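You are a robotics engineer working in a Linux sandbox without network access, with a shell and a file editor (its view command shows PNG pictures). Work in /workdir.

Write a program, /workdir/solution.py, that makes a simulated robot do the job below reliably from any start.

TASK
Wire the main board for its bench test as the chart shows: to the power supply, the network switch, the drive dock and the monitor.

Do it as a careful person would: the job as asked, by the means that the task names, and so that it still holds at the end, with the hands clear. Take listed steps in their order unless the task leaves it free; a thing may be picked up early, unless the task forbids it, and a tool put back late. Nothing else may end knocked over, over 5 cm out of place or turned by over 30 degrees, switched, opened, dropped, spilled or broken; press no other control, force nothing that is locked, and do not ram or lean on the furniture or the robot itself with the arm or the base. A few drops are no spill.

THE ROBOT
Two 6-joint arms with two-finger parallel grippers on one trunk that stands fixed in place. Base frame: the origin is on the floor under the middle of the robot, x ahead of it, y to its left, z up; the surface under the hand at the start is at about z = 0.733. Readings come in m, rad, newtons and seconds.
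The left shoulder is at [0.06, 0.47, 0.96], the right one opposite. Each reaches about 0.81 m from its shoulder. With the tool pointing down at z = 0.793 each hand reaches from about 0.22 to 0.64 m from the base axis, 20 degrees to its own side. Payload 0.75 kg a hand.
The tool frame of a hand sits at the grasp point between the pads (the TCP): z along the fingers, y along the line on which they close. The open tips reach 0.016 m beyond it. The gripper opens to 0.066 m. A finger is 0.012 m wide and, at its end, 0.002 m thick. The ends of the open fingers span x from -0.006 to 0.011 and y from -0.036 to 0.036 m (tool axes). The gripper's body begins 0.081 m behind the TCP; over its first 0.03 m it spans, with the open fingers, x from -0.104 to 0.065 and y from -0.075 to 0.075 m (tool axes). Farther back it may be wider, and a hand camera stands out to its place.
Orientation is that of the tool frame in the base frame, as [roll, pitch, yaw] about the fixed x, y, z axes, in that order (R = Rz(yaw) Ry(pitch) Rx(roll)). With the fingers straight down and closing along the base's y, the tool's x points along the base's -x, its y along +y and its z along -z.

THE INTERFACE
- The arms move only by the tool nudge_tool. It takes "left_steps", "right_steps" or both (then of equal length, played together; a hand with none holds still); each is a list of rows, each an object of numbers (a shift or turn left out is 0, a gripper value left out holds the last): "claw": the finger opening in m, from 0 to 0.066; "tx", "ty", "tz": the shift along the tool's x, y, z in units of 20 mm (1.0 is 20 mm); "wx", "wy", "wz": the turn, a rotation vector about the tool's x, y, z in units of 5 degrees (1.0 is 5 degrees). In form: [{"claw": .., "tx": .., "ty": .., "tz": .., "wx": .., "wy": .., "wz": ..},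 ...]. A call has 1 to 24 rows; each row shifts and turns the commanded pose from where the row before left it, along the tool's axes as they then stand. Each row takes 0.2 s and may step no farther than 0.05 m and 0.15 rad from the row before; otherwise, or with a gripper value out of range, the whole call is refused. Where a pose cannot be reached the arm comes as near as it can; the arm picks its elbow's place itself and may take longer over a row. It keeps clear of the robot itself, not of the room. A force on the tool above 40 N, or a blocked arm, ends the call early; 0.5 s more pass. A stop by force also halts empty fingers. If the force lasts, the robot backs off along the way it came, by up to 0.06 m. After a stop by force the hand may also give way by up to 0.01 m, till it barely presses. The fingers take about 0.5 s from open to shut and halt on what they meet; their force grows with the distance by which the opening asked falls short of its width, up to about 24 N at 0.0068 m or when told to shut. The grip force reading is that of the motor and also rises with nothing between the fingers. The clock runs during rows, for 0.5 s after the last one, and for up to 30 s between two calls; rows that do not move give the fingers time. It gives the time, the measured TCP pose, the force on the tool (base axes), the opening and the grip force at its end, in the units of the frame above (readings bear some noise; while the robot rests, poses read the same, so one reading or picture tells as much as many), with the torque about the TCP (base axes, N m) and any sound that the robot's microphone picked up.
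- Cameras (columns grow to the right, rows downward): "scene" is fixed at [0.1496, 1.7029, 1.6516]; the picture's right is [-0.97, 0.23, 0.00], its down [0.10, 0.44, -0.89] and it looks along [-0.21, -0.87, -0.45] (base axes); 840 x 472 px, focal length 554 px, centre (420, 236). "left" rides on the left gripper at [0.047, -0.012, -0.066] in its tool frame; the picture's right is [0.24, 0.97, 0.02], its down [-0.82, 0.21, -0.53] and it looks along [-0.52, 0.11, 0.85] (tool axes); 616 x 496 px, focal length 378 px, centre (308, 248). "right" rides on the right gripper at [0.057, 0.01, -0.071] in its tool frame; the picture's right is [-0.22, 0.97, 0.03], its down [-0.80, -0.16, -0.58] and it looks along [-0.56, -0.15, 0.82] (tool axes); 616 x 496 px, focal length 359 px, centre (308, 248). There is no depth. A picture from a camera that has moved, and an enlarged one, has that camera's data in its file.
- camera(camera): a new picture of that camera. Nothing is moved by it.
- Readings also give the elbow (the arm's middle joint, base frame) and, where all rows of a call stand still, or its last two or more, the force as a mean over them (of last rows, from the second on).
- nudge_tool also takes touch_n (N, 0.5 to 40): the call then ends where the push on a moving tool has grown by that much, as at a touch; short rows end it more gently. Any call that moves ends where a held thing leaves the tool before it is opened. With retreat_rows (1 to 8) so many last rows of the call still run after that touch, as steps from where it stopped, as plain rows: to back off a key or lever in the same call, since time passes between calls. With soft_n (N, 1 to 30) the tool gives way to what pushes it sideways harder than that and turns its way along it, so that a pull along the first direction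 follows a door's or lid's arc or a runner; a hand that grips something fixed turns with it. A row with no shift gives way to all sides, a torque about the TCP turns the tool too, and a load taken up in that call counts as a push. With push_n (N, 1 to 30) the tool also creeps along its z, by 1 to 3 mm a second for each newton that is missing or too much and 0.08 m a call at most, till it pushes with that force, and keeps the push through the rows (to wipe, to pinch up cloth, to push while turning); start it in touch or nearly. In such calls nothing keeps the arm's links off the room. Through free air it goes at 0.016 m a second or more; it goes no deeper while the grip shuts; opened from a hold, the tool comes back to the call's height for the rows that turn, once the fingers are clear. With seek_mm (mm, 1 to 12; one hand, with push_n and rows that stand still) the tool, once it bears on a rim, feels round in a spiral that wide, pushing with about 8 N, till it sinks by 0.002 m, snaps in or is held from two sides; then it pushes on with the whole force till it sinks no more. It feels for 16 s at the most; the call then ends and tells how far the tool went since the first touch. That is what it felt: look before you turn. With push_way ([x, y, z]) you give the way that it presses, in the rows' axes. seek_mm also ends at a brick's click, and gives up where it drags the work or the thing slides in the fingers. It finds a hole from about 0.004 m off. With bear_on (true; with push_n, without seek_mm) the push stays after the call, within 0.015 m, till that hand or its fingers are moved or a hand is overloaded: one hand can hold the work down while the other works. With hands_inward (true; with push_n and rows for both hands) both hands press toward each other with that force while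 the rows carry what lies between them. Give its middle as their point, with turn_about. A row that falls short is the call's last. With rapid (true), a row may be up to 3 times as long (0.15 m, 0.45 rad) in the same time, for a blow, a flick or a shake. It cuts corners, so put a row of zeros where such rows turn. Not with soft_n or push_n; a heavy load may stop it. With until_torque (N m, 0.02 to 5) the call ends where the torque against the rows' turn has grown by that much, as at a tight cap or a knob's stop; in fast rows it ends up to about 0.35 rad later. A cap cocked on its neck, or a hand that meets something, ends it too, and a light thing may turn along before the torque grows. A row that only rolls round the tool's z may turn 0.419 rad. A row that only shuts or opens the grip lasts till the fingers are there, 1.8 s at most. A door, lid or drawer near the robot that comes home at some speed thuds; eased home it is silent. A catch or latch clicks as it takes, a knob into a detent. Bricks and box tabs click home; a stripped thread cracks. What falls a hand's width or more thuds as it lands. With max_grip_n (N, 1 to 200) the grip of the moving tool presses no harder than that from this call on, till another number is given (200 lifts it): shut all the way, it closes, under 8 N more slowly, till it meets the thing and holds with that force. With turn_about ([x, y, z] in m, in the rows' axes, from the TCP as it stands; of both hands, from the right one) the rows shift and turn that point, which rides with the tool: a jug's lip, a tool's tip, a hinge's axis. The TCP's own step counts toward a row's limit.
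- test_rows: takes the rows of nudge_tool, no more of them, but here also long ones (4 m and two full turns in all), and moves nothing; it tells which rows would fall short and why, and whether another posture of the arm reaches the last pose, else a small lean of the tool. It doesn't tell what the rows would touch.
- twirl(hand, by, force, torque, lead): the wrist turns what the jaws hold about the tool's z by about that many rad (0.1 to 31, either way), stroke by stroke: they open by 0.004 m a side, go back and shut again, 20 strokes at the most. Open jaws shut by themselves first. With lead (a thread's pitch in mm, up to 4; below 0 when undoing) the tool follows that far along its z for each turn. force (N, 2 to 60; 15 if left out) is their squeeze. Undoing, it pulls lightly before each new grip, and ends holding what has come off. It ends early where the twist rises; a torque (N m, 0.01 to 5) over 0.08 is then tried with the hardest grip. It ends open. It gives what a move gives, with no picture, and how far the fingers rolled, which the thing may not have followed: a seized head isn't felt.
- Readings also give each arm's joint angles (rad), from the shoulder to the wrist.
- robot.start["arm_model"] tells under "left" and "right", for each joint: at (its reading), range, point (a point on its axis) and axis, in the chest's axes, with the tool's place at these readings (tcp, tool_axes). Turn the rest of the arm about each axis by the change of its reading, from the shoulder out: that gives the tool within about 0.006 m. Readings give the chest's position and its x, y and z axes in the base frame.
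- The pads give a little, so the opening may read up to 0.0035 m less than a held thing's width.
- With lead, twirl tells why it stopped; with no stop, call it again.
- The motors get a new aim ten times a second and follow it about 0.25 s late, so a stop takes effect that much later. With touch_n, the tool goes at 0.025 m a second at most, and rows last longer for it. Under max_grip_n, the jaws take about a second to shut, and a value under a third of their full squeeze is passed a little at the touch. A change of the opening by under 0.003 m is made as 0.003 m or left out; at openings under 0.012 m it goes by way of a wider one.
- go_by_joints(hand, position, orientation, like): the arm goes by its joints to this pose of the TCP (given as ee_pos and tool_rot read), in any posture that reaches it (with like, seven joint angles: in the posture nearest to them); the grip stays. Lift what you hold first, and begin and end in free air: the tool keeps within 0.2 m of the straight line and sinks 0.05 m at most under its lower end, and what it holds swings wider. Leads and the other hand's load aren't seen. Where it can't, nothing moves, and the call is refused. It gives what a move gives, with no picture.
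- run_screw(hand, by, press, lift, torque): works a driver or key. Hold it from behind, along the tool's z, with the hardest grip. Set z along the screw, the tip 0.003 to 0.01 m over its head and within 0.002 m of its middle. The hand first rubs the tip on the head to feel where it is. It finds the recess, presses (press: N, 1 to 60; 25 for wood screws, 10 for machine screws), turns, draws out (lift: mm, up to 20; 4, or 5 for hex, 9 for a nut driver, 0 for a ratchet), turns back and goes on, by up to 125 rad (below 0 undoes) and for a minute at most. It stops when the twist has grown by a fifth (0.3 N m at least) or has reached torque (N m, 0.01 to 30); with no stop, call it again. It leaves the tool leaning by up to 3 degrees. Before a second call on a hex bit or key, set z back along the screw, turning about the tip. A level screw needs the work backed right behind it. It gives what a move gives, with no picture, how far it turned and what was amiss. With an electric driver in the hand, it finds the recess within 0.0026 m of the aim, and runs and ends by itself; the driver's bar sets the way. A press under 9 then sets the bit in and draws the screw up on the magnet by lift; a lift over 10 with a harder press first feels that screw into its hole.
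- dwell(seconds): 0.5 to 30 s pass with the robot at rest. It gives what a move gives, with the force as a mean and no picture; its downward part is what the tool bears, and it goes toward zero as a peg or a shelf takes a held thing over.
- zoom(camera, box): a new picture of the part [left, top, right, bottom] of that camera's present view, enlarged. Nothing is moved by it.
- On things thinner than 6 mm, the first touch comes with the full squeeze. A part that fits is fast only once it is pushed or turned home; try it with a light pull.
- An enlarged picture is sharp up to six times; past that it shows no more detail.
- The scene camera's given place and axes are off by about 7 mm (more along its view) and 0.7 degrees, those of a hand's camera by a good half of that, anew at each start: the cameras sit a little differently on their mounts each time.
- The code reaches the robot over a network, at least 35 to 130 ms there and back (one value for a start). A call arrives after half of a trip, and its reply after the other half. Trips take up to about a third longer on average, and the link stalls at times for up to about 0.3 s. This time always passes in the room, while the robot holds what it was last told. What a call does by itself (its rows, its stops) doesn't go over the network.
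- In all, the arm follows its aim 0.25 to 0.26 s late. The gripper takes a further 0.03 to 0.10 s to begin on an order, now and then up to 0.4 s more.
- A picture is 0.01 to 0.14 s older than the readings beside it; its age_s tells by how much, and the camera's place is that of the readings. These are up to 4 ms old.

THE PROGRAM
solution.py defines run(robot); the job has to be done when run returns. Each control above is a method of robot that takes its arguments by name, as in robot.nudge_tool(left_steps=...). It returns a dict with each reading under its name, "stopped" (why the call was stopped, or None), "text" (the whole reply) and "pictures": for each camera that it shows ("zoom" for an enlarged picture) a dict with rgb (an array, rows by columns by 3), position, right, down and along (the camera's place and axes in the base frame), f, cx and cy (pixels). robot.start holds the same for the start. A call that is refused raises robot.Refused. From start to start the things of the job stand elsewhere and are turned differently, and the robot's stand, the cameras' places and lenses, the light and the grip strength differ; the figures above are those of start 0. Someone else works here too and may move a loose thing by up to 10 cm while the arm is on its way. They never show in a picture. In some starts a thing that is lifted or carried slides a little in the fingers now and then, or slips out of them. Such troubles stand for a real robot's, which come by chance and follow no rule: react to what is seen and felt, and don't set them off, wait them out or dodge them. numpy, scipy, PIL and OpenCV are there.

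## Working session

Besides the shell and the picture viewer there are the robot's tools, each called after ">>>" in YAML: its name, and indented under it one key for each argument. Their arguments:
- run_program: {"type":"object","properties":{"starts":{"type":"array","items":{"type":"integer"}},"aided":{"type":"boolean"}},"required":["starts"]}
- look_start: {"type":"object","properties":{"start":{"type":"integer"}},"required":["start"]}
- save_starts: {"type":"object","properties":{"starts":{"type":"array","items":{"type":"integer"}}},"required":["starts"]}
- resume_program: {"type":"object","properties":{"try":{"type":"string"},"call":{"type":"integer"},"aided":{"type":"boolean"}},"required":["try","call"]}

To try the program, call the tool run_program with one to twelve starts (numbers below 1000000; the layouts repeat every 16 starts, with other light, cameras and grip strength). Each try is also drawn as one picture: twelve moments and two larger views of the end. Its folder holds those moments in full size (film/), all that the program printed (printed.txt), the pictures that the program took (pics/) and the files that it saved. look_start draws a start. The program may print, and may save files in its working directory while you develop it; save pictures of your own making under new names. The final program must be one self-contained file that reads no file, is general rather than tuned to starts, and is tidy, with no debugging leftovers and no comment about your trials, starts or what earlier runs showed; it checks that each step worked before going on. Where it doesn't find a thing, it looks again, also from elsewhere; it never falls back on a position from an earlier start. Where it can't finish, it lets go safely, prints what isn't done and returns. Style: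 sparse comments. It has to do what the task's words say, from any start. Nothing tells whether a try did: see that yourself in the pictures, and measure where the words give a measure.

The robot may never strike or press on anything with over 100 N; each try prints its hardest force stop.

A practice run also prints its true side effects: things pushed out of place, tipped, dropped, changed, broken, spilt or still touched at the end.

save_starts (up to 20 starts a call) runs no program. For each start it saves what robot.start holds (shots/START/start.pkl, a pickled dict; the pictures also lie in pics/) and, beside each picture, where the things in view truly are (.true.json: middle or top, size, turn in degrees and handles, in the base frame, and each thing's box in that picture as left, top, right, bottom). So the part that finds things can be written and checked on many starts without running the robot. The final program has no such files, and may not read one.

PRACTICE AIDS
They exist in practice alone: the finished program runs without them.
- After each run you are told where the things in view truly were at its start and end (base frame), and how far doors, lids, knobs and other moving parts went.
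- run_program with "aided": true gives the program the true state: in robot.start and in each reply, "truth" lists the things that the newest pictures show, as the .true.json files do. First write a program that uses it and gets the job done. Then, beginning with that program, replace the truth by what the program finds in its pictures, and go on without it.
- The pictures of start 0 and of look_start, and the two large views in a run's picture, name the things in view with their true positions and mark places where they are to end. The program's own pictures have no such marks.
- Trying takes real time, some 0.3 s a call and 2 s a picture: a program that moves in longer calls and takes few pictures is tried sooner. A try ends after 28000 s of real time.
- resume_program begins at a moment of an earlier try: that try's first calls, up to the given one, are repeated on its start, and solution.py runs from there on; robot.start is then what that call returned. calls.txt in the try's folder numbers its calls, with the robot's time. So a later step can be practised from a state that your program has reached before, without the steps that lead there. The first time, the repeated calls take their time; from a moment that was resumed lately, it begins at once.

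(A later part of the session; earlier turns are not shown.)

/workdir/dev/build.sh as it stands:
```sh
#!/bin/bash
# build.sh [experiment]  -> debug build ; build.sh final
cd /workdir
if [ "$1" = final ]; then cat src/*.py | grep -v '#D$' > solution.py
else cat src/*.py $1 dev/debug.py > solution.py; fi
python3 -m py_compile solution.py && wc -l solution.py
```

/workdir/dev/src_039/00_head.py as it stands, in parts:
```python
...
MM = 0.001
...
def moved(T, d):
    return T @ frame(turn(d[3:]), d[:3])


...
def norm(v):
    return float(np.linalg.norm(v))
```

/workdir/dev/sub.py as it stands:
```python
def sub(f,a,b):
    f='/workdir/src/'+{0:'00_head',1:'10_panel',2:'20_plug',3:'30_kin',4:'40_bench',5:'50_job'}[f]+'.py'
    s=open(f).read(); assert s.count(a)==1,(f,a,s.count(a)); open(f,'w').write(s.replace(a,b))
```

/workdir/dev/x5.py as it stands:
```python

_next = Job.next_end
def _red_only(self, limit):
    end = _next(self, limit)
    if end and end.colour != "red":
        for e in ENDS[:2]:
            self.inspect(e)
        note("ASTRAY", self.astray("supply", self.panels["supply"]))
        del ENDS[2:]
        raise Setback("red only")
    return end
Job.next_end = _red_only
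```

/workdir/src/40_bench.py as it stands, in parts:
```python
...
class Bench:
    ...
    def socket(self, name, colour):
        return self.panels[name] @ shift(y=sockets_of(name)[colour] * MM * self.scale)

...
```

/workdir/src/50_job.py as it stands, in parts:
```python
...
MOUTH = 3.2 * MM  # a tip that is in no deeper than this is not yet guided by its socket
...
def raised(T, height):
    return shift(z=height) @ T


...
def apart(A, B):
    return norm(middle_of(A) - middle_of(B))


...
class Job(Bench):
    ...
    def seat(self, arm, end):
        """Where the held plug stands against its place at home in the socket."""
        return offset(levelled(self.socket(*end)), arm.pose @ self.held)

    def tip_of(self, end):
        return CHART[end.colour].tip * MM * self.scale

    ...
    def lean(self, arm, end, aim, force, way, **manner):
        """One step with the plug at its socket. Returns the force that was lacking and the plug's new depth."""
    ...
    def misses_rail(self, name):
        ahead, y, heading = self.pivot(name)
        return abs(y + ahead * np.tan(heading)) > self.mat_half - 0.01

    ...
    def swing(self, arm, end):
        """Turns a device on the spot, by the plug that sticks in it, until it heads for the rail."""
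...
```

```bash
cd /workdir && grep -n "^COMPLIANCE\|^LEASH" src/*.py; cat > dev/st.py <<'E'
import glob,re,sys,numpy as np
for r in sorted(glob.glob(f'/workdir/runs/{sys.argv[1]}/notes.txt')):
    t=open(r).read()
    dev={k:np.array([float(x),float(y),float(h)]) for k,x,y,h in re.findall(r"'(\w+)': '\((\S+) (\S+) \S+ h(\S+)\)'",t)}
    my,mh,half=map(float,re.search(r'mat \S+ \(0 (\S+) \S+ h(\S+)\) (\S+)',t).groups())
    R=lambda a:np.array([[np.cos(np.radians(a)),-np.sin(np.radians(a))],[np.sin(np.radians(a)),np.cos(np.radians(a))]])
    inm=lambda d,p:R(-mh)@(d[:2]+R(d[2])@np.array(p)-(0,my))
    sec=''.join(x for x in t.split('=====') if x.startswith('  supply')); d=dev['supply']
    F=[(int(c),k,int(f),np.array(F.split(),float),np.array(s.split(),float),np.array(e.split(),float),float(sd)) for c,k,f,F,s,e,sd in re.findall(r'(\d+)   (f|pull) (-?\d+) \[(.*?)\] \S+ \d+ \[(.*?)\] dev \[(.*?)\].*side (\S+)',sec)]
    out=[]
    for a,b in zip(F,F[1:]):
        if b[1]=='pull' and abs(b[6])>4 and np.linalg.norm((a[5]-b[5])[:2])<1: out.append('%d:%.0f@%.0f'%(b[0],b[6],inm(d,b[5][:2])[1]-half))
    print(r.split('/')[-2],'max out %.0f'%max(inm(d,b[5][:2])[1]-half for b in F),'jump %.0f'%max(np.linalg.norm((a[5]-b[5])[:2]) for a,b in zip(F,F[1:])),'z %.1f'%max(b[4][2] for b in F),len(out),' '.join(out[:9]))
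E
python3 dev/st.py '040_*'; python3 dev/st.py '03[0-8]_*' | awk '$9>0'; sed -n '/^6[01][0-9] /p;/^62[0-9] /p' runs/040_start116/notes.txt | cut -c1-120 | tail -12
```

```text
src/30_kin.py:5:COMPLIANCE = 1 / np.array([75.0, 250, 280, 60, 115, 40])  # rad per N m
src/30_kin.py:6:LEASH = 0.048  # how far the waist may be led ahead of the tool before the arm counts as blocked
040_start111 max out 46 jump 8 z 1.2 0 
040_start116 max out 59 jump 29 z 4.6 0 
040_start119 max out 19 jump 9 z 1.1 0 
040_start184 max out -17 jump 7 z 1.6 0 
040_start2004 max out 15 jump 9 z 1.5 0 
040_start52 max out 16 jump 8 z 2.4 0 
040_start84 max out 15 jump 12 z 4.0 33 398:5@15 400:6@15 402:6@14 404:6@14 412:4@15 414:5@15 416:6@14 418:6@14 420:6@14
040_start90 max out 45 jump 7 z 1.8 0 
608   f 17 [-18  10   0] 0.96 17 [-4.3 -0.1 -0.2 -0.3 -0.2] dev [ 1.5 -0.2 -0.4] slip -1.23 side -0.12
610   f 18 [-23  14   2] 1.00 16 [-4.2 -0.4 -0.   0.2  0.2] dev [ 1.5 -0.5 -0.4] slip -1.38 side -0.06
612   f 19 [-23  15   2] 1.00 16 [-4.2 -0.5  0.   0.3  0.3] dev [ 1.5 -0.7 -0.4] slip -1.37 side -0.03
614   f 20 [-21  12   0] 1.00 16 [-3.6 -0.3  0.2 -0.5  0.4] dev [ 2.9 -0.8 -1.2] slip -1.42 side 0.64
615   brace [ 1.28 -0.11  3.99] [-6.7 -2.8 23.5]
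617   f 21 [-30  18   4] 0.91 16 [-3.2 -1.1 -0.5  0.2  0.4] dev [ 3.2 -1.  -1.2] slip -1.99 side 0.32
619   f 22 [-26  17   5] 0.96 16 [-3.1 -1.1 -0.6  0.3  0.4] dev [ 3.1 -1.  -1.2] slip -2.10 side 0.16
621   f 23 [  1 -16  -8] 0.96 16 [-2.2 -0.8 -1.9 -0.2 -0.3] dev [ 3.1 -0.6 -1.2] slip -2.93 side 1.34
623   f 24 [-28  17  -1] 1.00 15 [-2.2 -0.8 -1.6  0.2  0. ] dev [ 3.1 -0.8 -1.2] slip -2.81 side 0.67
625   f 26 [-23  14  -1] 0.96 16 [-1.7 -0.8 -2.   0.1  0. ] dev [ 2.9 -0.7 -1.2] slip -3.13 side 1.69
627   f 27 [-25  15  -2] 0.96 15 [-1.5 -0.8 -1.4  0.1  0.1] dev [ 3.  -0.7 -1.2] slip -3.07 side 2.64
629   f 28 [-20  11  -3] 0.96 15 [-1.1 -0.9 -1.5  0.2 -0.1] dev [ 2.9 -0.8 -1.2] slip -3.26 side 1.32Traceback (most recent call last):
  File "/workdir/dev/st.py", line 5, in <module>
    my,mh,half=map(float,re.search(r'mat \S+ \(0 (\S+) \S+ h(\S+)\) (\S+)',t).groups())
                         ^^^^^^^^^^^^^^^^^^^^^^^^^^^^^^^^^^^^^^^^^^^^^^^^^^^^^^^^^^^
AttributeError: 'NoneType' object has no attribute 'groups'
```

```bash
cd /workdir && python3 dev/st.py '03[0128]_*' | awk '$9>0 || $4>0 || $6>15'; for s in 116 2004; do awk '/=====  supply red/{f=1} /=====  board red/{f=0} f' runs/040_start$s/notes.txt | grep -E " (f|pull) |!" | cut -c1-110 | awk '/snap/{exit} NR>12 && NR%2==0' | tail -32; echo; done
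```

```text
030_start82 max out 11 jump 3 z 0.7 0 
030_start84 max out 40 jump 18 z 1.8 0 
030_start86 max out 18 jump 2 z 0.9 0 
030_start87 max out 15 jump 13 z 1.0 0 
030_start95 max out 29 jump 9 z 1.7 0 
031_start111 max out 33 jump 8 z 0.9 0 
031_start88 max out -23 jump 79 z 2.5 0 
031_start90 max out 38 jump 11 z 1.7 0 
032_start114 max out 10 jump 15 z 0.4 0 
032_start116 max out 41 jump 16 z 2.0 0 
032_start118 max out 20 jump 9 z 1.6 0 
032_start119 max out 15 jump 16 z 1.1 0 
032_start120 max out 3 jump 11 z 3.3 0 
032_start127 max out 2 jump 9 z 1.2 0 
038_start1016 max out 4 jump 8 z 2.1 0 
038_start136 max out 6 jump 12 z 1.3 0 
038_start168 max out 4 jump 7 z 2.2 0 
038_start184 max out 22 jump 21 z 2.8 0 
296   f 8 [-8  1 -6] 0.88 13 [-5.8 -0.  -0.9 -0.2 -0.4] dev [ 0.3 -0.1 -0.1] slip -0.14 side 0.33
300   f 10 [-10 -10  -6] 0.93 14 [-4.7 -0.1 -1.4 -0.2 -0.4] dev [ 2.2  1.  -0.8] slip -0.30 side 0.14
304   f 12 [-10   1  -6] 0.96 14 [-4.5 -0.1 -0.9 -0.3 -0.6] dev [ 3.9  0.6 -0.7] slip -0.34 side 0.04
308   pull 1 [  1 -11  -6] 0.85 11 [-3.1 -0.3  0.3 -0.1  1.3] dev [31.7 18.8 -9.5] slip -2.57 side 2.06
312   pull 1 [ 0 -8 -5] 0.89 14 [-3.1 -0.2  0.9 -0.3  0.2] dev [ 33.1  28.1 -15.2] slip -2.37 side 1.18
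316   pull 1 [ 3 -9 -4] 0.79 13 [-3.1 -0.1  1.3 -0.3 -0.6] dev [ 35.3  35.3 -19.6] slip -2.24 side 1.27
320   pull 3 [ 3 -9 -3] 0.89 13 [-3.1 -0.   1.4 -0.2 -1.3] dev [ 37.2  40.9 -23. ] slip -2.45 side 1.83
324   pull 3 [  2 -10  -4] 0.75 11 [-3.2 -0.1  0.9 -0.4 -0.3] dev [ 40.1  46.9 -27.1] slip -2.78 side 3.16
328   pull 3 [ 2 -9 -2] 0.61 15 [-3.1 -0.1  0.3 -0.  -0.3] dev [ 44.7  55.2 -32.5] slip -3.23 side 2.88
332   pull 3 [ 4 -7 -4] 0.66 15 [-3.  -0.2  0.2 -0.1  0.4] dev [ 50.   63.1 -38. ] slip -4.42 side 2.87
336   pull 3 [ 5 -6 -3] 0.62 15 [-3.1 -0.1  0.3 -0.3 -0.6] dev [ 55.   69.8 -42.4] slip -4.42 side 2.60
340   pull 2 [ 3 -5 -3] 0.62 15 [-3.1 -0.3  0.2 -0.2  1.2] dev [ 61.1  77.2 -48.1] slip -4.70 side 3.07
344   pull 3 [ 5 -5 -4] 0.50 15 [-3.2 -0.1  0.3 -0.3 -0.9] dev [ 67.   82.8 -53.1] slip -3.69 side 2.34
348   pull 4 [ 6 -6 -4] 0.54 15 [-3.2 -0.   0.7 -0.3 -1.6] dev [ 71.9  85.9 -55.8] slip -4.33 side 2.98
352   pull 4 [ 5 -5 -4] 0.46 15 [-3.3 -0.1  0.9 -0.1 -0.5] dev [ 79.4  90.2 -59.5] slip -3.61 side 3.66
356   pull 4 [ 2 -4  0] 0.45 15 [-3.3  0.1  0.5 -0.2 -1.7] dev [ 85.3  92.7 -62.4] slip -4.76 side 3.90
360   pull 4 [ 1 -3  0] 0.52 15 [-3.5  0.   0.3 -0.  -0.7] dev [ 93.8  96.1 -66.3] slip -4.74 side 4.28
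364   pull 3 [-7 -5  2] 0.39 15 [-3.5 -0.1  0.5  0.  -0.2] dev [103.5  99.6 -71. ] slip 0.00 side 3.73
368   f 8 [-11  -2   2] 0.38 15 [-3.5 -0.2  1.  -0.2  0.1] dev [109.9  96.7 -73.3] slip 0.00 side 0.01
372   f 5 [-11  -1   2] 0.50 15 [-3.4 -0.3  1.9 -0.1 -0.1] dev [113.7  84.5 -73.4] slip -3.52 side 0.00
376   f 6 [-11  -1   0] 0.41 14 [-3.1 -0.4  1.   0.1 -0.3] dev [115.8  74.7 -73.1] slip -3.68 side 0.00
380   f 6 [-11  -1   2] 0.32 14 [-2.9 -0.4  1.  -0.  -0.2] dev [117.8  64.9 -72.3] slip 0.00 side 0.00
384   f 5 [-13  -1   2] 0.28 14 [-2.7 -0.4  1.3  0.2 -0.3] dev [120.1  54.9 -72. ] slip 0.00 side 0.00
388   f 6 [-11   0   3] 0.39 14 [-2.6 -0.4  1.1 -0.1 -0.3] dev [121.8  45.4 -71.4] slip 0.00 side 0.00
392   f 5 [-12   0   2] 0.25 15 [-2.5 -0.4  1.5 -0.1 -0.4] dev [125.2  34.7 -71.5] slip 0.00 side 0.00
396   f 10 [-20  -2   7] 0.29 14 [-2.  -0.3 -0.7  0.8 -0.1] dev [127.   30.4 -71.5] slip 0.00 side 0.00
400   f 12 [-2  4 -7] 0.33 15 [-1.  -0.5 -1.4  0.  -0.2] dev [122.   29.1 -69.4] slip 0.00 side -3.20
404   f 13 [-15   2  -1] 0.19 15 [-0.7 -0.4 -0.6  0.1 -2.6] dev [108.5  23.1 -62.3] slip 0.00 side -3.14
408   f 16 [-26   4   5] 0.19 14 [ 0.3 -0.4  0.8  0.5  0.9] dev [100.2  18.5 -58.1] slip 0.00 side -0.92
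412   f 18 [-29   4   4] 0.22 14 [ 1.4 -0.5  0.9  0.2  0.8] dev [100.3  18.3 -58.1] slip 0.00 side -1.06
416   f 21 [-29   4   2] 0.26 14 [ 2.7 -0.4  1.3 -0.1  0.3] dev [ 99.7  18.1 -57.8] slip 0.00 side -1.07

309   f 10 [-8  8  1] 1.00 9 [-3.5 -0.2  1.2 -0.5 -0.3] dev [ 1.8 -2.   0.8] slip -0.01 side 0.03
313   pull 4 [  0 -14  -5] 1.00 11 [-3.   0.3  0.8 -0.3 -2.5] dev [ 4.  -1.4  0.7] slip -0.17 side 2.06
317   pull 5 [ -2 -13  -4] 1.00 12 [-3.1  0.3  0.8 -0.  -1.1] dev [ 3.4  5.2 -2.8] slip -0.11 side 3.74
321   pull 3 [  0 -11  -2] 1.00 13 [-3.1  0.2  0.6 -0.5 -0.2] dev [ 4.6 14.5 -7.9] slip -0.18 side 3.85
325   pull 4 [ -1 -10  -3] 0.97 14 [-3.   0.3  0.5 -0.3 -1.2] dev [  5.8  20.9 -11.6] slip -0.25 side 3.25
329   pull 4 [  0 -11  -4] 0.93 14 [-3.   0.2  0.4 -0.3 -0.3] dev [  7.5  29.  -16. ] slip -0.34 side 4.09
333   pull 3 [  1 -10  -3] 0.90 13 [-3.1  0.2  0.3 -0.5 -0.5] dev [ 10.5  36.6 -20.6] slip -0.28 side 3.73
337   pull 3 [ 2 -9 -3] 0.97 12 [-3.1  0.2  0.2 -0.2 -0.4] dev [ 13.6  44.3 -25.4] slip -0.25 side 3.36
341   pull 3 [ 2 -8 -3] 0.90 14 [-3.1  0.2 -0.1 -0.4 -0.3] dev [ 17.4  52.6 -30.6] slip -0.35 side 2.96
345   pull 3 [ 2 -8 -3] 0.97 14 [-3.1  0.2 -0.1 -0.3 -0.8] dev [ 21.   58.3 -34.4] slip -0.40 side 2.93
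349   pull 3 [ 3 -7 -3] 1.00 14 [-3.1  0.1 -0.2 -0.1  0.4] dev [ 26.3  65.8 -39.5] slip -0.44 side 3.17
353   pull 3 [ 4 -7 -3] 0.97 14 [-3.1  0.1 -0.3  0.   0. ] dev [ 32.   72.5 -44.7] slip -0.48 side 2.88
357   pull 3 [ 4 -6 -4] 1.00 14 [-3.1  0.2 -0.3 -0.  -0.7] dev [ 37.2  77.5 -49.1] slip -0.48 side 2.82
361   pull 3 [ 6 -6 -5] 1.00 14 [-3.2  0.1 -0.2 -0.1 -0.3] dev [ 43.3  82.7 -53.4] slip -0.48 side 3.21
365   pull 4 [ 4 -4 -2] 0.97 14 [-3.1  0.3 -0.3 -0.2 -2. ] dev [ 47.4  84.8 -54.7] slip -0.52 side 4.00
369   pull 3 [ 4 -4 -5] 0.83 14 [-3.1  0.1 -0.5 -0.1  0.1] dev [ 56.8  89.4 -59.1] slip -0.61 side 4.06
373   f 7 [-9  1 -4] 0.90 14 [-3.  -0.2  0.5 -0.6  0.1] dev [ 65.5  83.4 -62.7] slip -0.63 side 0.01
377   f 2 [-11   2   3] 0.97 14 [-2.6 -0.2  1.4 -0.3 -0.2] dev [ 72.1  68.7 -62.5] slip -0.48 side 0.00
381   f 3 [-12   1   4] 0.93 14 [-2.5 -0.2 -0.9 -0.1  0.3] dev [ 77.   59.4 -62.4] slip -1.10 side 0.00
385   f 4 [-12   1   2] 0.86 14 [-2.3 -0.2 -1.4  0.2 -0.4] dev [ 79.9  52.5 -62.2] slip -1.26 side 0.00
389   f 5 [-11   1   2] 0.90 14 [-2.3 -0.2 -1.2 -0.1 -0.3] dev [ 83.   45.1 -61.8] slip -1.28 side 0.00
393   f 5 [-12   1   1] 0.90 14 [-2.2 -0.2 -1.1  0.1 -0. ] dev [ 87.7  36.  -61.7] slip -1.42 side 0.00
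397   f 6 [-12   1   2] 0.90 14 [-2.1 -0.2 -1.1  0.1 -0.4] dev [ 91.1  27.5 -61.3] slip -1.47 side 0.00
401   f 5 [-11   1   1] 0.93 14 [-1.9 -0.2 -1.4 -0.1  0. ] dev [ 95.8  17.8 -61. ] slip -1.69 side 0.00
405   f 10 [-23   1   4] 0.90 14 [-1.7 -0.2 -2.2  0.6  0.1] dev [ 96.4  16.5 -61. ] slip -2.02 side 0.00
```

```bash
cd /workdir/dev && python3 - <<'E'
from sub import sub
sub(5,'''            more, depth = self.lean(arm, end, aim, force * way + 1.5 * socket[:3, 0], way)
            stuck += force == 6 and apart(socket, self.socket(*end)) < MM
            if more is None or stuck > 2 or self.unseen or depth + self.tip_of(end) < MOUTH:
''','''            lift = min(1 + 1.5 * stuck, 7) * MM  # helps it over the edge of a mat
            more, depth = self.lean(arm, end, raised(aim, lift), force * way + 1.5 * socket[:3, 0], way)
            stuck = stuck + 1 if apart(socket, self.socket(*end)) < MM else 0.7 * stuck
            if more is None or stuck > 7 or self.unseen or depth + self.tip_of(end) < MOUTH:
''')
sub(5,'''            steerable = sliding and not snapped and not self.unseen
            if steerable and force < 12 and swings < 5 and self.misses_rail(end.name):
                self.swing(arm, end)
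                swings += 1
''','''            steerable = not (snapped or self.unseen or self.pressing) and self.seat(arm, end)[0] + tip > MOUTH
            if steerable and (sliding or force > 8) and force < 14 and swings < 5 and self.misses_rail(end.name):
                self.swing(arm, end)
                force, swings = min(force, 6), swings + 1
''')
sub(5,'''if steerable else 0''','''if sliding and steerable else 0''')
sub(5,'''            more, depth = self.lean(arm, end, moved(panel @ to_socket, step), force * way, way)
''','''            aim = raised(moved(panel @ to_socket, step), min(1.2 * stuck, 7) * MM)
            more, depth = self.lean(arm, end, aim, force * way, way)
''')
sub(5,'''            stuck += force == 12 and apart(panel @ to_socket, self.socket(*end)) < 0.7 * MM
            if more is None or stuck > 2:
''','''            stuck = stuck + 1 if force > 5 and apart(panel @ to_socket, self.socket(*end)) < 0.7 * MM else 0.7 * stuck
            if more is None or stuck > 11:
''')
E
cd /workdir; dev/build.sh dev/x5.py; sed -n '/def push_home/,/def astray/p' src/50_job.py
```

```text
2229 solution.py
    def push_home(self, arm, end):
        """Pushes until the plug snaps in, following the device if it slides. False if it jams in the mouth."""
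        tip, first = self.tip_of(end), levelled(self.socket(*end))
        force, across, step, stuck, swings, snapped, sliding = 2.0, np.zeros(2), 0.0015, 0, 0, False, False
        for _ in range(170):
            if self.pressing and not self.keep_holding(end.name):
                note("  ! hold lost")  #D
                arm.relax()
                self.end_hold()
                force = 6.0
            sliding |= apart(first, self.socket(*end)) > 0.004 and not self.pressing and end.name != "board"
            steerable = not (snapped or self.unseen or self.pressing) and self.seat(arm, end)[0] + tip > MOUTH
            if steerable and (sliding or force > 8) and force < 14 and swings < 5 and self.misses_rail(end.name):
                self.swing(arm, end)
                force, swings = min(force, 6), swings + 1
            if self.rail() > self.rail(without=end.name) + 0.045:
                self.draw_back(arm, end)
                raise Setback(f"the {end.name} slid past the rail")
            socket, start = levelled(self.socket(*end)), arm.pose @ self.held
            self.trails[end.name].append(levelled(self.panels[end.name]))
            steer = self.steering(end.name, force) if sliding and steerable else 0
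            aim = socket @ upright((step * (1 - 0.9 * abs(steer)), 0.004 * steer, 0), -0.033 * steer)
            push = socket[:3, :3] @ (force, across[0] + (0.8 + 0.15 * force) * steer, across[1])
            wiggles = [3 * UP, -3 * UP] if stuck > 0.5 and force > 7 and not snapped else []
            more, depth = self.lean(arm, end, aim, push, socket[:3, 0], wiggles=wiggles)
            if snapped:
                return True
            if snapped := "snap" in arm.reply["text"] + arm.other.reply["text"]:
                self.snapped.add(end)
            if depth > -0.8 * MM and force > 24:
                return True
            if more is None or force + more > 38 or self.gap(arm, arm.pose, arm.width, end.name) < -0.004:
                break
            off_centre = abs(self.seat(arm, end)[1]) > 2.5 * MM
            if (depth + tip < MOUTH + MM and off_centre) or (depth + tip < MOUTH and force > 20):
                return False
            progress = apart(start, arm.pose @ self.held)
            stuck = ramp(progress, 1.2 * MM, 0.4 * MM)
            force = max(1.5, force + 0.8 * more + 1.6 * stuck)
            across = self.centring(arm, end, force, across) if stuck > 0.5 and depth + tip < MOUTH + MM else across / 2
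            step = min(1.5 * progress + 0.5 * MM, 5 * MM)
        if not snapped and depth < -1.1 * MM:
            raise Setback("the plug did not go home")
        return True

    def astray(self, name, panel):
```

```bash
cd /workdir/dev && python3 - <<'E'
from sub import sub
sub(5,'''            steerable = not (snapped or self.unseen or self.pressing) and self.seat(arm, end)[0] + tip > MOUTH
            if steerable and (sliding or force > 8) and force < 14 and swings < 5 and self.misses_rail(end.name):
''','''            steerable = not (snapped or self.unseen or self.pressing)
            giving_way = (sliding or force > 8) and force < 14 and self.seat(arm, end)[0] + tip > MOUTH
            if steerable and giving_way and swings < 5 and self.misses_rail(end.name):
''')
E
cd /workdir; dev/build.sh dev/x5.py
```

```text
2230 solution.py
```

>>> run_program:
  starts: [84,116,20,36,95,26]

```text
start 84: the program ran to its end; ended at 709 s after 697 calls; force stops 0; side effects: none; picture: runs/041_start84/film.png
truly, at the start (base frame, m): red lead middle [0.322, 0.199, 0.746]; red plug middle [0.448, 0.246, 0.75], turned -91.0 degrees; red plug middle [0.43, 0.168, 0.75], turned -73.0 degrees; yellow lead middle [0.314, -0.029, 0.746]; yellow plug middle [0.398, 0.067, 0.75], turned -61.0 degrees; yellow plug middle [0.44, -0.011, 0.751], turned -59.0 degrees; blue lead middle [0.358, -0.055, 0.747]; blue plug middle [0.487, -0.105, 0.749], turned -127.0 degrees; blue plug middle [0.4, -0.166, 0.749], turned -135.0 degrees; white lead middle [0.364, -0.338, 0.746]; white plug middle [0.458, -0.243, 0.75], turned -65.0 degrees; white plug middle [0.474, -0.319, 0.75], turned -55.0 degrees; network switch middle [0.59, 0.114, 0.78],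 turned -87.0 degrees; main board test rig middle [0.607, -0.096, 0.771], turned -89.0 degrees; bench power supply middle [0.54, 0.279, 0.807], turned -37.0 degrees; drive dock middle [0.599, -0.296, 0.804], turned -92.0 degrees
truly, at the end (base frame, m): red lead middle [0.401, 0.072, 0.766]; red plug middle [0.478, 0.217, 0.787], turned -53.0 degrees; red plug middle [0.53, -0.016, 0.787], turned -89.0 degrees; yellow lead middle [0.307, -0.022, 0.746]; yellow plug middle [0.426, 0.059, 0.75], turned -75.0 degrees; yellow plug middle [0.42, -0.055, 0.751], turned -74.0 degrees; blue lead middle [0.336, -0.082, 0.747]; blue plug middle [0.461, -0.136, 0.749], turned -124.0 degrees; blue plug middle [0.395, -0.171, 0.749], turned -119.0 degrees; white lead middle [0.353, -0.339, 0.746]; white plug middle [0.458, -0.244, 0.75], turned -64.0 degrees; white plug middle [0.473, -0.361, 0.75], turned -77.0 degrees; test monitor middle [0.588, -0.434, 0.843], turned -88.0 degrees; bench power supply middle [0.537, 0.262, 0.807], turned -53.0 degrees; clock coin cell middle [0.571, 0.489, 0.756], turned -90.0 degrees; drive dock middle [0.599, -0.296, 0.804], turned -92.0 degrees
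Stopped: red only

start 116: the program ran to its end; ended at 811 s after 808 calls; force stops 0; side effects: none; picture: runs/041_start116/film.png
truly, at the start (base frame, m): red lead middle [0.322, 0.199, 0.746]; red plug middle [0.448, 0.246, 0.75], turned -91.0 degrees; red plug middle [0.43, 0.168, 0.75], turned -73.0 degrees; yellow lead middle [0.314, -0.029, 0.746]; yellow plug middle [0.398, 0.067, 0.75], turned -61.0 degrees; yellow plug middle [0.44, -0.011, 0.751], turned -59.0 degrees; blue lead middle [0.358, -0.055, 0.747]; blue plug middle [0.487, -0.105, 0.749], turned -127.0 degrees; blue plug middle [0.4, -0.167, 0.749], turned -135.0 degrees; white lead middle [0.363, -0.338, 0.746]; white plug middle [0.458, -0.244, 0.75], turned -65.0 degrees; white plug middle [0.474, -0.319, 0.75], turned -56.0 degrees; network switch middle [0.59, 0.114, 0.78], turned -87.0 degrees; bench power supply middle [0.54, 0.279, 0.807], turned -38.0 degrees; main board test rig middle [0.607, -0.097, 0.771], turned -89.0 degrees; drive dock middle [0.599, -0.296, 0.804], turned -92.0 degrees
truly, at the end (base frame, m): red lead middle [0.401, 0.078, 0.767]; red plug middle [0.478, 0.225, 0.787], turned -54.0 degrees; red plug middle [0.531, -0.015, 0.788], turned -90.0 degrees; yellow lead middle [0.285, -0.021, 0.746]; yellow plug middle [0.387, 0.06, 0.75], turned -77.0 degrees; yellow plug middle [0.418, -0.059, 0.75], turned -87.0 degrees; blue lead middle [0.337, -0.084, 0.747]; blue plug middle [0.462, -0.135, 0.749], turned -126.0 degrees; blue plug middle [0.396, -0.175, 0.749], turned -120.0 degrees; white lead middle [0.354, -0.34, 0.746]; white plug middle [0.458, -0.244, 0.75], turned -63.0 degrees; white plug middle [0.473, -0.361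, 0.75], turned -77.0 degrees; bench power supply middle [0.539, 0.269, 0.807], turned -54.0 degrees; test monitor middle [0.588, -0.434, 0.843], turned -88.0 degrees; clock coin cell middle [0.571, 0.488, 0.756], turned -90.0 degrees; drive dock middle [0.599, -0.296, 0.804], turned -92.0 degrees
Stopped: red only

start 20: the program ran to its end; ended at 611 s after 639 calls; force stops 0; side effects: none; picture: runs/041_start20/film.png
truly, at the start (base frame, m): red lead middle [0.322, 0.199, 0.746]; red plug middle [0.448, 0.246, 0.75], turned -91.0 degrees; red plug middle [0.43, 0.168, 0.75], turned -73.0 degrees; yellow lead middle [0.314, -0.029, 0.746]; yellow plug middle [0.398, 0.067, 0.75], turned -61.0 degrees; yellow plug middle [0.44, -0.011, 0.751], turned -59.0 degrees; blue lead middle [0.358, -0.055, 0.747]; blue plug middle [0.487, -0.105, 0.749], turned -127.0 degrees; blue plug middle [0.4, -0.167, 0.749], turned -135.0 degrees; white lead middle [0.363, -0.338, 0.746]; white plug middle [0.458, -0.244, 0.75], turned -65.0 degrees; white plug middle [0.474, -0.319, 0.75], turned -56.0 degrees; test monitor middle [0.588, -0.434, 0.843], turned -88.0 degrees; drive dock middle [0.599, -0.296, 0.804], turned -92.0 degrees; network switch middle [0.59, 0.114, 0.78], turned -87.0 degrees; bench power supply middle [0.54, 0.279, 0.807], turned -38.0 degrees
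truly, at the end (base frame, m): red lead middle [0.403, 0.083, 0.765]; red plug middle [0.478, 0.234, 0.787], turned -55.0 degrees; red plug middle [0.531, -0.015, 0.787], turned -89.0 degrees; yellow lead middle [0.306, -0.015, 0.747]; yellow plug middle [0.428, 0.061, 0.75], turned -78.0 degrees; yellow plug middle [0.42, -0.07, 0.753], turned -89.0 degrees; blue lead middle [0.342, -0.079, 0.747]; blue plug middle [0.466, -0.138, 0.749], turned -127.0 degrees; blue plug middle [0.393, -0.174, 0.749], turned -123.0 degrees; white lead middle [0.353, -0.339, 0.746]; white plug middle [0.457, -0.244, 0.75], turned -64.0 degrees; white plug middle [0.473, -0.361, 0.75], turned -77.0 degrees; bench power supply middle [0.539, 0.277, 0.807], turned -55.0 degrees; test monitor middle [0.588, -0.434, 0.843], turned -88.0 degrees; green memory card middle [0.507, 0.564, 0.756], turned -90.0 degrees; clock coin cell middle [0.571, 0.488, 0.756], turned -90.0 degrees
Stopped: red only

start 36: the program ran to its end; ended at 712 s after 816 calls; force stops 0; side effects: none; picture: runs/041_start36/film.png
truly, at the start (base frame, m): red lead middle [0.322, 0.199, 0.746]; red plug middle [0.448, 0.246, 0.75], turned -91.0 degrees; red plug middle [0.43, 0.168, 0.75], turned -73.0 degrees; yellow lead middle [0.314, -0.029, 0.746]; yellow plug middle [0.398, 0.067, 0.75], turned -61.0 degrees; yellow plug middle [0.44, -0.011, 0.751], turned -59.0 degrees; blue lead middle [0.358, -0.055, 0.747]; blue plug middle [0.487, -0.105, 0.749], turned -127.0 degrees; blue plug middle [0.4, -0.167, 0.749], turned -135.0 degrees; white lead middle [0.363, -0.338, 0.746]; white plug middle [0.458, -0.244, 0.75], turned -65.0 degrees; white plug middle [0.474, -0.319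, 0.75], turned -56.0 degrees; drive dock middle [0.599, -0.296, 0.804], turned -92.0 degrees; test monitor middle [0.588, -0.434, 0.843], turned -88.0 degrees; main board test rig middle [0.607, -0.097, 0.771], turned -89.0 degrees; network switch middle [0.59, 0.114, 0.78], turned -87.0 degrees
truly, at the end (base frame, m): red lead middle [0.396, 0.071, 0.765]; red plug middle [0.468, 0.216, 0.787], turned -54.0 degrees; red plug middle [0.531, -0.015, 0.787], turned -89.0 degrees; yellow lead middle [0.307, -0.024, 0.746]; yellow plug middle [0.426, 0.058, 0.75], turned -76.0 degrees; yellow plug middle [0.42, -0.064, 0.75], turned -76.0 degrees; blue lead middle [0.341, -0.083, 0.747]; blue plug middle [0.469, -0.141, 0.749], turned -123.0 degrees; blue plug middle [0.393, -0.174, 0.749], turned -122.0 degrees; white lead middle [0.354, -0.339, 0.746]; white plug middle [0.457, -0.244, 0.75], turned -64.0 degrees; white plug middle [0.474, -0.361, 0.75], turned -77.0 degrees; bench power supply middle [0.529, 0.259, 0.807], turned -55.0 degrees; test monitor middle [0.588, -0.434, 0.843], turned -88.0 degrees; green memory card middle [0.507, 0.564, 0.756], turned -90.0 degrees; clock coin cell middle [0.571, 0.488, 0.756], turned -90.0 degrees
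Stopped: red only

start 95: the program ran to its end; ended at 488 s after 495 calls; force stops 0; side effects: none; picture: runs/041_start95/film.png
truly, at the start (base frame, m): red lead middle [0.331, 0.204, 0.74]; red plug middle [0.401, 0.31, 0.743], turned -54.0 degrees; red plug middle [0.453, 0.237, 0.743], turned -54.0 degrees; yellow lead middle [0.353, 0.175, 0.742]; yellow plug middle [0.449, 0.112, 0.744], turned -153.0 degrees; yellow plug middle [0.422, 0.079, 0.744], turned -118.0 degrees; blue lead middle [0.382, -0.033, 0.74]; blue plug middle [0.497, -0.01, 0.743], turned -145.0 degrees; blue plug middle [0.461, -0.168, 0.743], turned -133.0 degrees; white lead middle [0.31, -0.322, 0.739]; white plug middle [0.372, -0.195, 0.743], turned -64.0 degrees; white plug middle [0.45, -0.334, 0.743], turned -63.0 degrees; network switch middle [0.567, 0.269, 0.773], turned -82.0 degrees; main board test rig middle [0.585, 0.044, 0.764], turned -68.0 degrees; drive dock middle [0.617, -0.168, 0.797], turned -91.0 degrees; bench power supply middle [0.535, 0.414, 0.8], turned -73.0 degrees
truly, at the end (base frame, m): red lead middle [0.424, 0.274, 0.763]; red plug middle [0.468, 0.455, 0.78], turned -97.0 degrees; red plug middle [0.503, 0.102, 0.782], turned -75.0 degrees; yellow lead middle [0.332, 0.149, 0.74]; yellow plug middle [0.477, 0.175, 0.744], turned -98.0 degrees; yellow plug middle [0.408, 0.037, 0.744], turned -119.0 degrees; blue lead middle [0.33, -0.087, 0.74]; blue plug middle [0.431, -0.027, 0.743], turned -110.0 degrees; blue plug middle [0.457, -0.165, 0.743], turned -112.0 degrees; white lead middle [0.31, -0.322, 0.739]; white plug middle [0.372, -0.195, 0.743], turned -64.0 degrees; white plug middle [0.45, -0.334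, 0.743], turned -63.0 degrees; bench power supply middle [0.541, 0.443, 0.8], turned -100.0 degrees; network switch middle [0.567, 0.269, 0.773], turned -82.0 degrees; test monitor middle [0.655, -0.315, 0.836], turned -84.0 degrees
Stopped: red only

start 26: the program ran to its end; ended at 386 s after 417 calls; force stops 0; side effects: none; picture: runs/041_start26/film.png
truly, at the start (base frame, m): red lead middle [0.301, 0.283, 0.749]; red plug middle [0.444, 0.283, 0.753], turned -102.0 degrees; red plug middle [0.376, 0.197, 0.753], turned -109.0 degrees; yellow lead middle [0.291, 0.015, 0.75]; yellow plug middle [0.401, 0.066, 0.754], turned -105.0 degrees; yellow plug middle [0.416, -0.058, 0.754], turned -83.0 degrees; blue lead middle [0.339, -0.17, 0.749]; blue plug middle [0.444, -0.097, 0.753], turned -69.0 degrees; blue plug middle [0.465, -0.207, 0.753], turned -90.0 degrees; white lead middle [0.347, -0.33, 0.749]; white plug middle [0.458, -0.274, 0.753], turned -88.0 degrees; white plug middle [0.46, -0.341, 0.753], turned -66.0 degrees; network switch middle [0.592, 0.166, 0.783], turned -114.0 degrees; main board test rig middle [0.577, -0.06, 0.774], turned -100.0 degrees; bench power supply middle [0.567, 0.34, 0.809], turned -82.0 degrees; drive dock middle [0.568, -0.251, 0.807], turned -94.0 degrees
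truly, at the end (base frame, m): red lead middle [0.437, 0.208, 0.769]; red plug middle [0.501, 0.375, 0.789], turned -97.0 degrees; red plug middle [0.525, 0.032, 0.79], turned -103.0 degrees; yellow lead middle [0.333, 0.092, 0.75]; yellow plug middle [0.465, 0.182, 0.754], turned -91.0 degrees; yellow plug middle [0.418, -0.05, 0.754], turned -109.0 degrees; blue lead middle [0.339, -0.17, 0.749]; blue plug middle [0.444, -0.097, 0.753], turned -69.0 degrees; blue plug middle [0.465, -0.207, 0.753], turned -90.0 degrees; white lead middle [0.319, -0.331, 0.749]; white plug middle [0.401, -0.271, 0.753], turned -88.0 degrees; white plug middle [0.461, -0.339, 0.753], turned -76.0 degrees; bench power supply middle [0.573, 0.364, 0.809], turned -100.0 degrees; test monitor middle [0.576, -0.401, 0.845], turned -94.0 degrees; green memory card middle [0.537, 0.599, 0.759], turned -94.0 degrees; drive dock middle [0.568, -0.251, 0.807], turned -94.0 degrees
Stopped: red only
```

```bash
cd /workdir && python3 dev/sup.py 041; python3 dev/st.py '041_*'; for s in 84 116 20 36 95 26; do echo $s $(grep -h -E "=====  |SETBACK|ASTRAY|!" runs/041_start$s/notes.txt | cut -c1-60); done; awk '/=====  supply red/{f=1} /=====  board red/{f=0} f' runs/041_start95/notes.txt | grep -E " (f|pull) |!" | cut -c1-110 | tail -50 | awk 'NR%3==2'
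```

```text
 4 041_start116   h   53 back out   13 to rail  102 | end h   -4 out  -19 to rail    7 F 17 steps  45 steered   0 hold 0
 4 041_start20    h   53 back out   13 to rail  102 | end h   -6 out  -15 to rail    7 F 13 steps  40 steered   0 hold 0
 4 041_start36    h   53 back out   12 to rail  102 | end h    0 out  -19 to rail    6 F 26 steps  72 steered   2 hold 0
 4 041_start84    h   53 back out   12 to rail  105 | end h   -2 out  -23 to rail   10 F 22 steps  38 steered   2 hold 0
10 041_start26    h   12 back out    2 to rail   63 | end h  -22 out  -12 to rail    6 F 12 steps  22 steered   0 hold 0
15 041_start95    h   11 back out    3 to rail   47 | end h  -18 out  -11 to rail    6 F 13 steps  22 steered   1 hold 0
041_start116 max out 17 jump 6 z 3.4 0 
041_start20 max out 14 jump 6 z 2.3 0 
041_start26 max out 46 jump 10 z 1.2 0 
041_start36 max out 15 jump 20 z 2.6 0 
041_start84 max out 17 jump 13 z 2.6 0 
041_start95 max out 41 jump 7 z 1.2 0 
84 285 ===== supply red 446 ! heard: snap 556 ===== board red 677 ! heard: snap 695 ASTRAY 0.52
116 222 ===== supply red 394 ! stopped in row 4 (left hand): the held thing left th 395 SETBACK the plug slipped out of the fingers 436 ===== supply red 481 ! heard: snap 676 ===== board red 788 ! heard: snap 806 ASTRAY 0.56
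20 212 ===== supply red 358 SETBACK the plug slipped out of the fingers 359 ! stopped in row 1 (left hand): the held thing left th 361 ===== supply red 405 ! heard: snap 507 ===== board red 619 ! heard: snap 637 ASTRAY 0.59
36 218 ===== supply red 482 ===== supply red 692 ===== board red 794 ! heard: snap 814 ASTRAY 0.59
95 144 ===== supply red 255 ! heard: snap 315 ===== board red 430 ! hold lost 451 ! heard: snap 493 ASTRAY 0.88
26 94 ===== supply red 204 ! heard: snap 286 ===== board red 398 ! heard: snap 415 ASTRAY 0.60
186   f 1 [-4  2  1] 1.00 10 [-8.5 -0.1  0.3 -0.   0.1] dev [ 1.6 -0.1  0.1] slip 0.01 side 0.00
192   f 3 [-10   4   5] 1.00 11 [-6.  -0.2  0.3  0.1  0.1] dev [ 1.7 -0.4  0.1] slip -0.01 side 0.13
198   f 5 [-8  1  3] 1.00 12 [-3.8 -0.3 -0.3 -0.   0.5] dev [ 2.  -0.5  0.1] slip -0.12 side 0.10
204   pull 4 [ 8 -7 -6] 0.97 12 [-3.9  0.4  0.5 -0.1 -1.5] dev [ 0.6  3.9 -2.1] slip 0.01 side 2.98
210   pull 4 [ 4 -6 -4] 1.00 12 [-4.1  0.4  0.2 -0.1  0.3] dev [ 0.3 15.1 -6.8] slip -0.02 side 4.77
216   pull 4 [ 4 -5 -2] 0.90 12 [-4.2  0.5  1.  -0.3 -2.1] dev [  2.7  27.6 -11.9] slip 0.06 side 3.72
222   pull 4 [ 6 -3 -4] 0.90 12 [-4.3  0.3  0.9 -0.  -0.5] dev [  6.9  39.8 -17.7] slip -0.00 side 4.14
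228   pull 4 [-9 -4  4] 0.97 12 [-4.3  0.3  1.2  0.  -0.3] dev [ 12.7  52.1 -24.2] slip 0.07 side 3.73
234   f 5 [-11   0   2] 0.93 12 [-4.3  0.1  1.  -0.2  0.3] dev [ 19.9  59.6 -29.3] slip 0.05 side 0.03
240   f 4 [-9  0  2] 1.00 12 [-4.  -0.1  0.7  0.   0.4] dev [ 33.7  53.4 -30. ] slip -0.06 side 0.00
246   f 4 [-11   0   3] 0.97 12 [-3.8 -0.1  0.2 -0.1  0.6] dev [ 47.   47.3 -30.6] slip -0.07 side 0.00
252   f 9 [-17  -2   6] 0.90 11 [-3.1 -0.1 -2.   0.7 -0.1] dev [ 55.1  44.2 -31.2] slip -0.51 side 0.00
256   f 8 [  4   3 -11] 0.93 13 [ 0.7 -0.2 -1.1 -0.8 -0.3] dev [ 53.2  40.3 -29.5] slip -0.63 side -2.18
263   pull 1 [10  1 -6] 0.97 13 [ 1.2 -0.1 -0.5 -0.   0.1] dev [ 47.5  43.  -29.2] slip -0.62 side 0.01
269   pull 2 [10  1 -7] 0.93 13 [ 1.1 -0.1 -0.3 -0.1  0.1] dev [ 36.8  47.6 -28.4] slip -0.59 side -0.14
275   pull 3 [11  2 -5] 0.93 13 [ 1.1 -0.1 -0.3 -0.2  0.1] dev [ 26.3  51.2 -27.5] slip -0.57 side -0.26
```

```bash
cd /workdir && awk '$1>=300 && $1<=440' runs/041_start116/notes.txt | cut -c1-115 | awk 'NR%3==0 || $1>384'; echo; awk '$1>=300 && $1<=380' runs/041_start20/notes.txt | cut -c1-115 | awk 'NR%4==0 || $1>350'; echo;  awk '$1>=420 && $1<=692' runs/041_start36/notes.txt | cut -c1-115 | awk 'NR%5==0 || /inspect|====/' | head -32; grep inspect runs/041_start36/notes.txt | tail -2
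```

```text
305   pull 2 [  1 -10  -3] 0.86 15 [-5.  -0.1  2.4 -0.1  0.3] dev [  5.4  35.5 -19.3] slip -0.40 side 2.99
311   pull 2 [ 2 -9 -3] 0.96 14 [-5.1  0.1  2.7 -0.2 -0.5] dev [  9.8  47.9 -26.3] slip -0.33 side 2.14
317   pull 2 [ 2 -8 -4] 0.89 15 [-5.1  0.1  2.8 -0.1 -0.8] dev [ 14.5  57.7 -32.1] slip -0.77 side 2.20
323   pull 2 [ 3 -8 -3] 0.86 15 [-5.3  0.1  1.6 -0.1 -0.6] dev [ 21.2  67.1 -38.3] slip -1.51 side 2.86
329   pull 3 [ 4 -7 -3] 0.79 15 [-5.3  0.1  1.8 -0.1 -1.1] dev [ 28.6  76.  -44.6] slip -1.52 side 2.47
335   pull 3 [ 5 -5 -3] 0.79 15 [-5.5  0.2  1.9 -0.4 -1.6] dev [ 37.   85.1 -51.4] slip -1.51 side 2.02
341   f 7 [-11   2   3] 0.97 15 [-4.9 -0.1  0.5  0.  -0.2] dev [ 43.5  90.1 -55.3] slip -2.21 side 0.00
347   pull 3 [ 8 -5 -5] 0.89 15 [-5.2  0.1  2.4 -0.3 -1.2] dev [ 51.8  96.  -60. ] slip -1.66 side 2.40
353   f 5 [-10   1   5] 0.69 15 [-4.7 -0.1  0.1 -0.3 -0.3] dev [ 58.1  96.  -63.2] slip -2.73 side -0.00
359   f 6 [-11   1   3] 0.82 15 [-4.3 -0.1  2.1 -0.3 -0.8] dev [ 63.1  81.9 -62.1] slip -2.34 side 0.00
365   f 6 [-11   1   3] 0.72 15 [-4.1 -0.1  0.6  0.1 -0.5] dev [ 69.6  69.  -61.7] slip -3.65 side -0.00
371   f 6 [-10   1   1] 0.59 15 [-3.7 -0.1  2.   0.  -0.3] dev [ 76.4  55.4 -61.7] slip -3.89 side -0.00
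377   f 5 [-10   1   2] 0.52 15 [-3.3 -0.1  1.4 -0.2 -0.3] dev [ 83.1  41.1 -61.2] slip -4.73 side -0.00
383   f 5 [-11   1   0] 0.41 14 [-3.  -0.2  1.7 -0.  -0.3] dev [ 89.6  26.9 -60.6] slip -4.27 side 0.00
385   f 6 [-11   1   3] 0.28 14 [-2.9 -0.3  1.5 -0.  -0.5] dev [ 91.1  22.9 -60.5] slip 0.00 side -0.00
387   f 5 [-11   1   1] 0.28 14 [-2.8 -0.3  1.6 -0.  -0.6] dev [ 93.1  18.6 -60.1] slip 0.00 side -0.00
389   f 7 [-14   2   3] 0.25 14 [-2.7 -0.3  1.7  0.1 -0.2] dev [ 94.9  15.3 -60.2] slip 0.00 side -0.00
391   f 11 [-22   2   7] 0.25 14 [-2.4 -0.5 -0.9  0.9 -0.3] dev [ 94.8  15.2 -60.2] slip 0.00 side -0.00
393   f 14 [-23   2   7] 0.21 14 [-2.3 -0.6 -1.2  0.9 -0. ] dev [ 94.8  15.  -60.2] slip 0.00 side 0.00
394   ! stopped in row 4 (left hand): the held thing left the tool; the commanded pose is now the measured one
395 SETBACK the plug slipped out of the fingers
402 yellow [('0.55', '(431 -55 752.4 h18.2)'), ('0.55', '(441 58 751.8 h14.3)')]
402 ===== clear switch yellow
406 yellow [('0.55', '(441 57 751.9 h14.4)'), ('0.52', '(431 -55 752.3 h18.0)')]
406 plan left cost 1.97 pitch 20.00 open 26.60 place (381 105 752.8 h4.8)
410   lying 1.00 [-0.4  0.3  0.  -0.4  1.5 -0.1]
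413   lying 1.00 [ 0.2  0.1 -0.6 -0.2  0.2 -0.2]
415   down [ 0.1  0.4 -0.2  0.3  0.1 -0.2]
416   width -1.00
418   in hand 0.85 [ 0.3  0.1 -0.2 -0.4  1.   0.4]
434 yellow [('0.55', '(382 108 751.6 h22.8)'), ('0.05', '(434 -65 752.7 h0.3)')]
436 red [('0.55', '(490 107 751.6 h-26.6)')]
436 =====  supply red
440   panel 15 [ 0.1 -0.6 -0.1  0.1 -0.1 -0.1]

306   pull 3 [ 2 -7 -4] 0.90 14 [-3.8 -0.2  1.5 -0.1  0.3] dev [ 32.9  74.4 -45.8] slip -2.28 side 3.22
314   pull 3 [ 4 -6 -4] 0.93 14 [-3.7 -0.1  1.7 -0.2 -0.7] dev [ 47.1  83.9 -54.9] slip -2.57 side 3.37
322   pull 5 [ 4 -5 -3] 0.76 13 [-3.5  0.3  1.5  0.2 -3.3] dev [ 61.5  88.9 -62. ] slip -2.99 side 3.23
330   f 2 [-10   1   3] 0.70 14 [-2.8 -0.3  0.4  0.  -0.1] dev [ 70.7  70.5 -61.2] slip -3.88 side 0.02
338   f 4 [-12   0   4] 0.50 14 [-2.5 -0.3  1.1  0.1 -0.3] dev [ 79.6  53.1 -60.7] slip -3.85 side 0.00
346   f 2 [-11   3   2] 0.24 14 [-1.9 -0.2  1.5  0.1 -0.1] dev [ 89.6  34.3 -60.6] slip 0.00 side 0.00
352   f 3 [-11   1   3] 0.14 14 [-1.9 -0.4  1.9 -0.  -0.4] dev [ 95.8  20.6 -59.7] slip 0.00 side 0.00
354   f 4 [-14   2   5] 0.14 14 [-1.7 -0.5  1.2  0.3 -0.2] dev [ 97.7  16.9 -59.4] slip 0.00 side 0.00
356   f 8 [-21   2   8] 0.28 15 [-1.5 -0.6 -1.4  1.1  0. ] dev [ 97.6  16.6 -59.4] slip 0.00 side 0.00
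358 SETBACK the plug slipped out of the fingers
359   ! stopped in row 1 (left hand): the held thing left the tool; the commanded pose is now the measured one
361 =====  supply red
367   panel 17 [-1.   0.6 -0.   0.1 -0.  -0.2]
368 inspect supply red 0.41 [-9.8 -0.8 -0.  -0.  -0.   6.9]
368 inspect supply red 0.98 [ -6.6  -0.7  -3.4   3.4 -25.    4.8]
368 plan left cost 1.58 pitch 25.00 open 23.68 
372   panel 13 [-0.9 -0.1 -0.8  0.1 -0.1  0.1]
373   down [ 0.7 -0.3  0.2  0.2  0.  -0.2]
374   width -1.58
375   in hand 0.90 [ 0.2  0.   0.2  0.1  0.7 -0.1]
375   grip gap 8.88
380   in hand 1.00 [-0.2 -0.2  0.1  0.   0.2 -0.4]
380   grip gap 8.81
380   line 1.00 5 [-26.9   0.4  -0.5   0.2   0.4  -0.1]

429   pull 7 [11 -2 -2] 0.34 12 [13.   0.   0.2  0.   0.8] dev [ 54.6  62.8 -56.6] slip 0.00 side 0.20
439   pull 3 [-4  6  0] 0.34 12 [12.8 -0.5  0.2  0.1 -1.9] dev [ 29.4  65.7 -48.1] slip 0.00 side -4.77
449   pull 2 [-6  8  3] 0.31 10 [12.8 -0.2  0.1  0.   0. ] dev [ 13.4  48.5 -37.8] slip 0.00 side -2.77
459   pull 2 [-5  9  2] 0.34 10 [12.8 -0.2 -0.1  0.3  0.2] dev [  2.7  29.8 -28.5] slip 0.00 side -2.18
469   pull 3 [-4 10  2] 0.34 10 [12.9 -0.2 -0.1  0.1  0.3] dev [ -3.5  10.6 -19.6] slip 0.00 side -2.29
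482 inspect supply red 0.92 [-1.4 -0.2 -0.  -0.  -0.   2.6]
482 inspect supply red 0.99 [ 0.2 -0.2 -0.5 -1.  -7.1  1.7]
482 =====  supply red
487 inspect supply red 0.90 [-1.5 -0.2 -0.  -0.  -0.   2.5]
487 inspect supply red 0.99 [ 0.2 -0.1 -0.6  2.  -7.2  1.9]
494   in hand 0.93 [-1.3 -0.2  1.4  0.   4.1 -0.7]
496   line 0.88 0 [ 7.4 -0.   0.5  0.3 -0.   3.5]
506   f 5 [-7  6  4] 0.95 18 [-1.3 -0.4 -0.  -0.1 -0.2] dev [-15.5  14.7 -18.7] slip -0.14 side -0.00
516   pull 3 [  1 -10  -4] 0.95 18 [-1.2 -0.2  0.   0.1 -1. ] dev [ -7.9  32.7 -27.2] slip -0.08 side 2.83
526   pull 4 [ 1 -9 -4] 0.95 17 [-1.2 -0.2 -0.   0.1 -0.7] dev [  2.7  49.2 -35.6] slip -0.06 side 3.51
536   pull 3 [ 2 -7 -4] 0.95 16 [-1.2 -0.3 -0.   0.1  0.2] dev [ 17.3  66.6 -45.5] slip -0.12 side 3.68
546   f 5 [-10   2   4] 0.95 12 [-1.2 -0.3 -0.1  0.  -0.2] dev [ 34.9  76.1 -54.1] slip -0.11 side 0.00
556   f 6 [-9  3  2] 0.95 15 [-1.  -0.3 -0.6  0.2 -0.3] dev [ 47.2  55.7 -53.3] slip -0.32 side -0.00
566   f 6 [-10   3   2] 0.90 15 [-0.8 -0.4 -1.2  0.3 -0. ] dev [ 62.7  35.9 -53.5] slip -0.44 side 0.00
576   f 6 [-10   3   2] 0.95 17 [-0.7 -0.4 -1.4  0.4 -0.2] dev [ 77.2  15.7 -53.3] slip -0.66 side -0.00
586   f 13 [-17   3   3] 0.90 17 [ 0.1 -0.3 -0.7 -0.2 -0.7] dev [ 83.7   5.5 -52.9] slip -0.60 side 0.00
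596   f 23 [-30   2   4] 0.91 17 [ 1.1 -0.4 -0.1  0.1 -0. ] dev [ 83.7   5.3 -52.9] slip -1.03 side 0.00
607   pull 3 [10 -3 -5] 1.00 17 [ 1.2 -0.3  0.  -0.2  0.1] dev [ 77.2  17.3 -53.4] slip -1.10 side -0.12
617   pull 5 [10 -2 -5] 0.95 17 [ 1.1 -0.3  0.  -0.   0.1] dev [ 66.7  31.7 -53.1] slip -1.12 side -0.41
627   pull 5 [10 -2 -4] 1.00 17 [ 1.1 -0.3 -0.  -0.  -0.1] dev [ 52.4  48.7 -52.7] slip -1.16 side -0.34
637   pull 5 [10 -2 -4] 0.95 16 [ 1.  -0.3 -0.1  0.1  0. ] dev [ 39.3  66.6 -52.5] slip -1.09 side -0.68
647   pull 3 [-3  7  1] 0.91 16 [ 1.  -0.4 -0.2  0.2  0. ] dev [ 13.1  59.8 -41.7] slip -1.15 side -2.79
657   pull 3 [-4  8  3] 1.00 17 [ 1.  -0.4 -0.3  0.2 -0.2] dev [ -0.1  46.8 -33.7] slip -1.15 side -3.23
667   pull 3 [-2  9  4] 1.00 18 [ 1.  -0.5 -0.4  0.  -0.3] dev [-10.4  30.6 -25.4] slip -1.19 side -3.02
677   pull 4 [ 1 10  3] 0.95 18 [ 0.9 -0.5 -0.4  0.2  1.1] dev [-18.5  14.6 -17.5] slip -1.18 side -3.10
684 inspect supply red 1.00 [-0.2 -0.2 -0.  -0.  -0.   2. ]
692 =====  board red
808 inspect supply red 0.98 [-0.2 -0.1 -0.  -0.  -0.   1. ]
814 inspect board red 0.93 [-0.4 -0.2  0.  -0.   0.   2. ]
```

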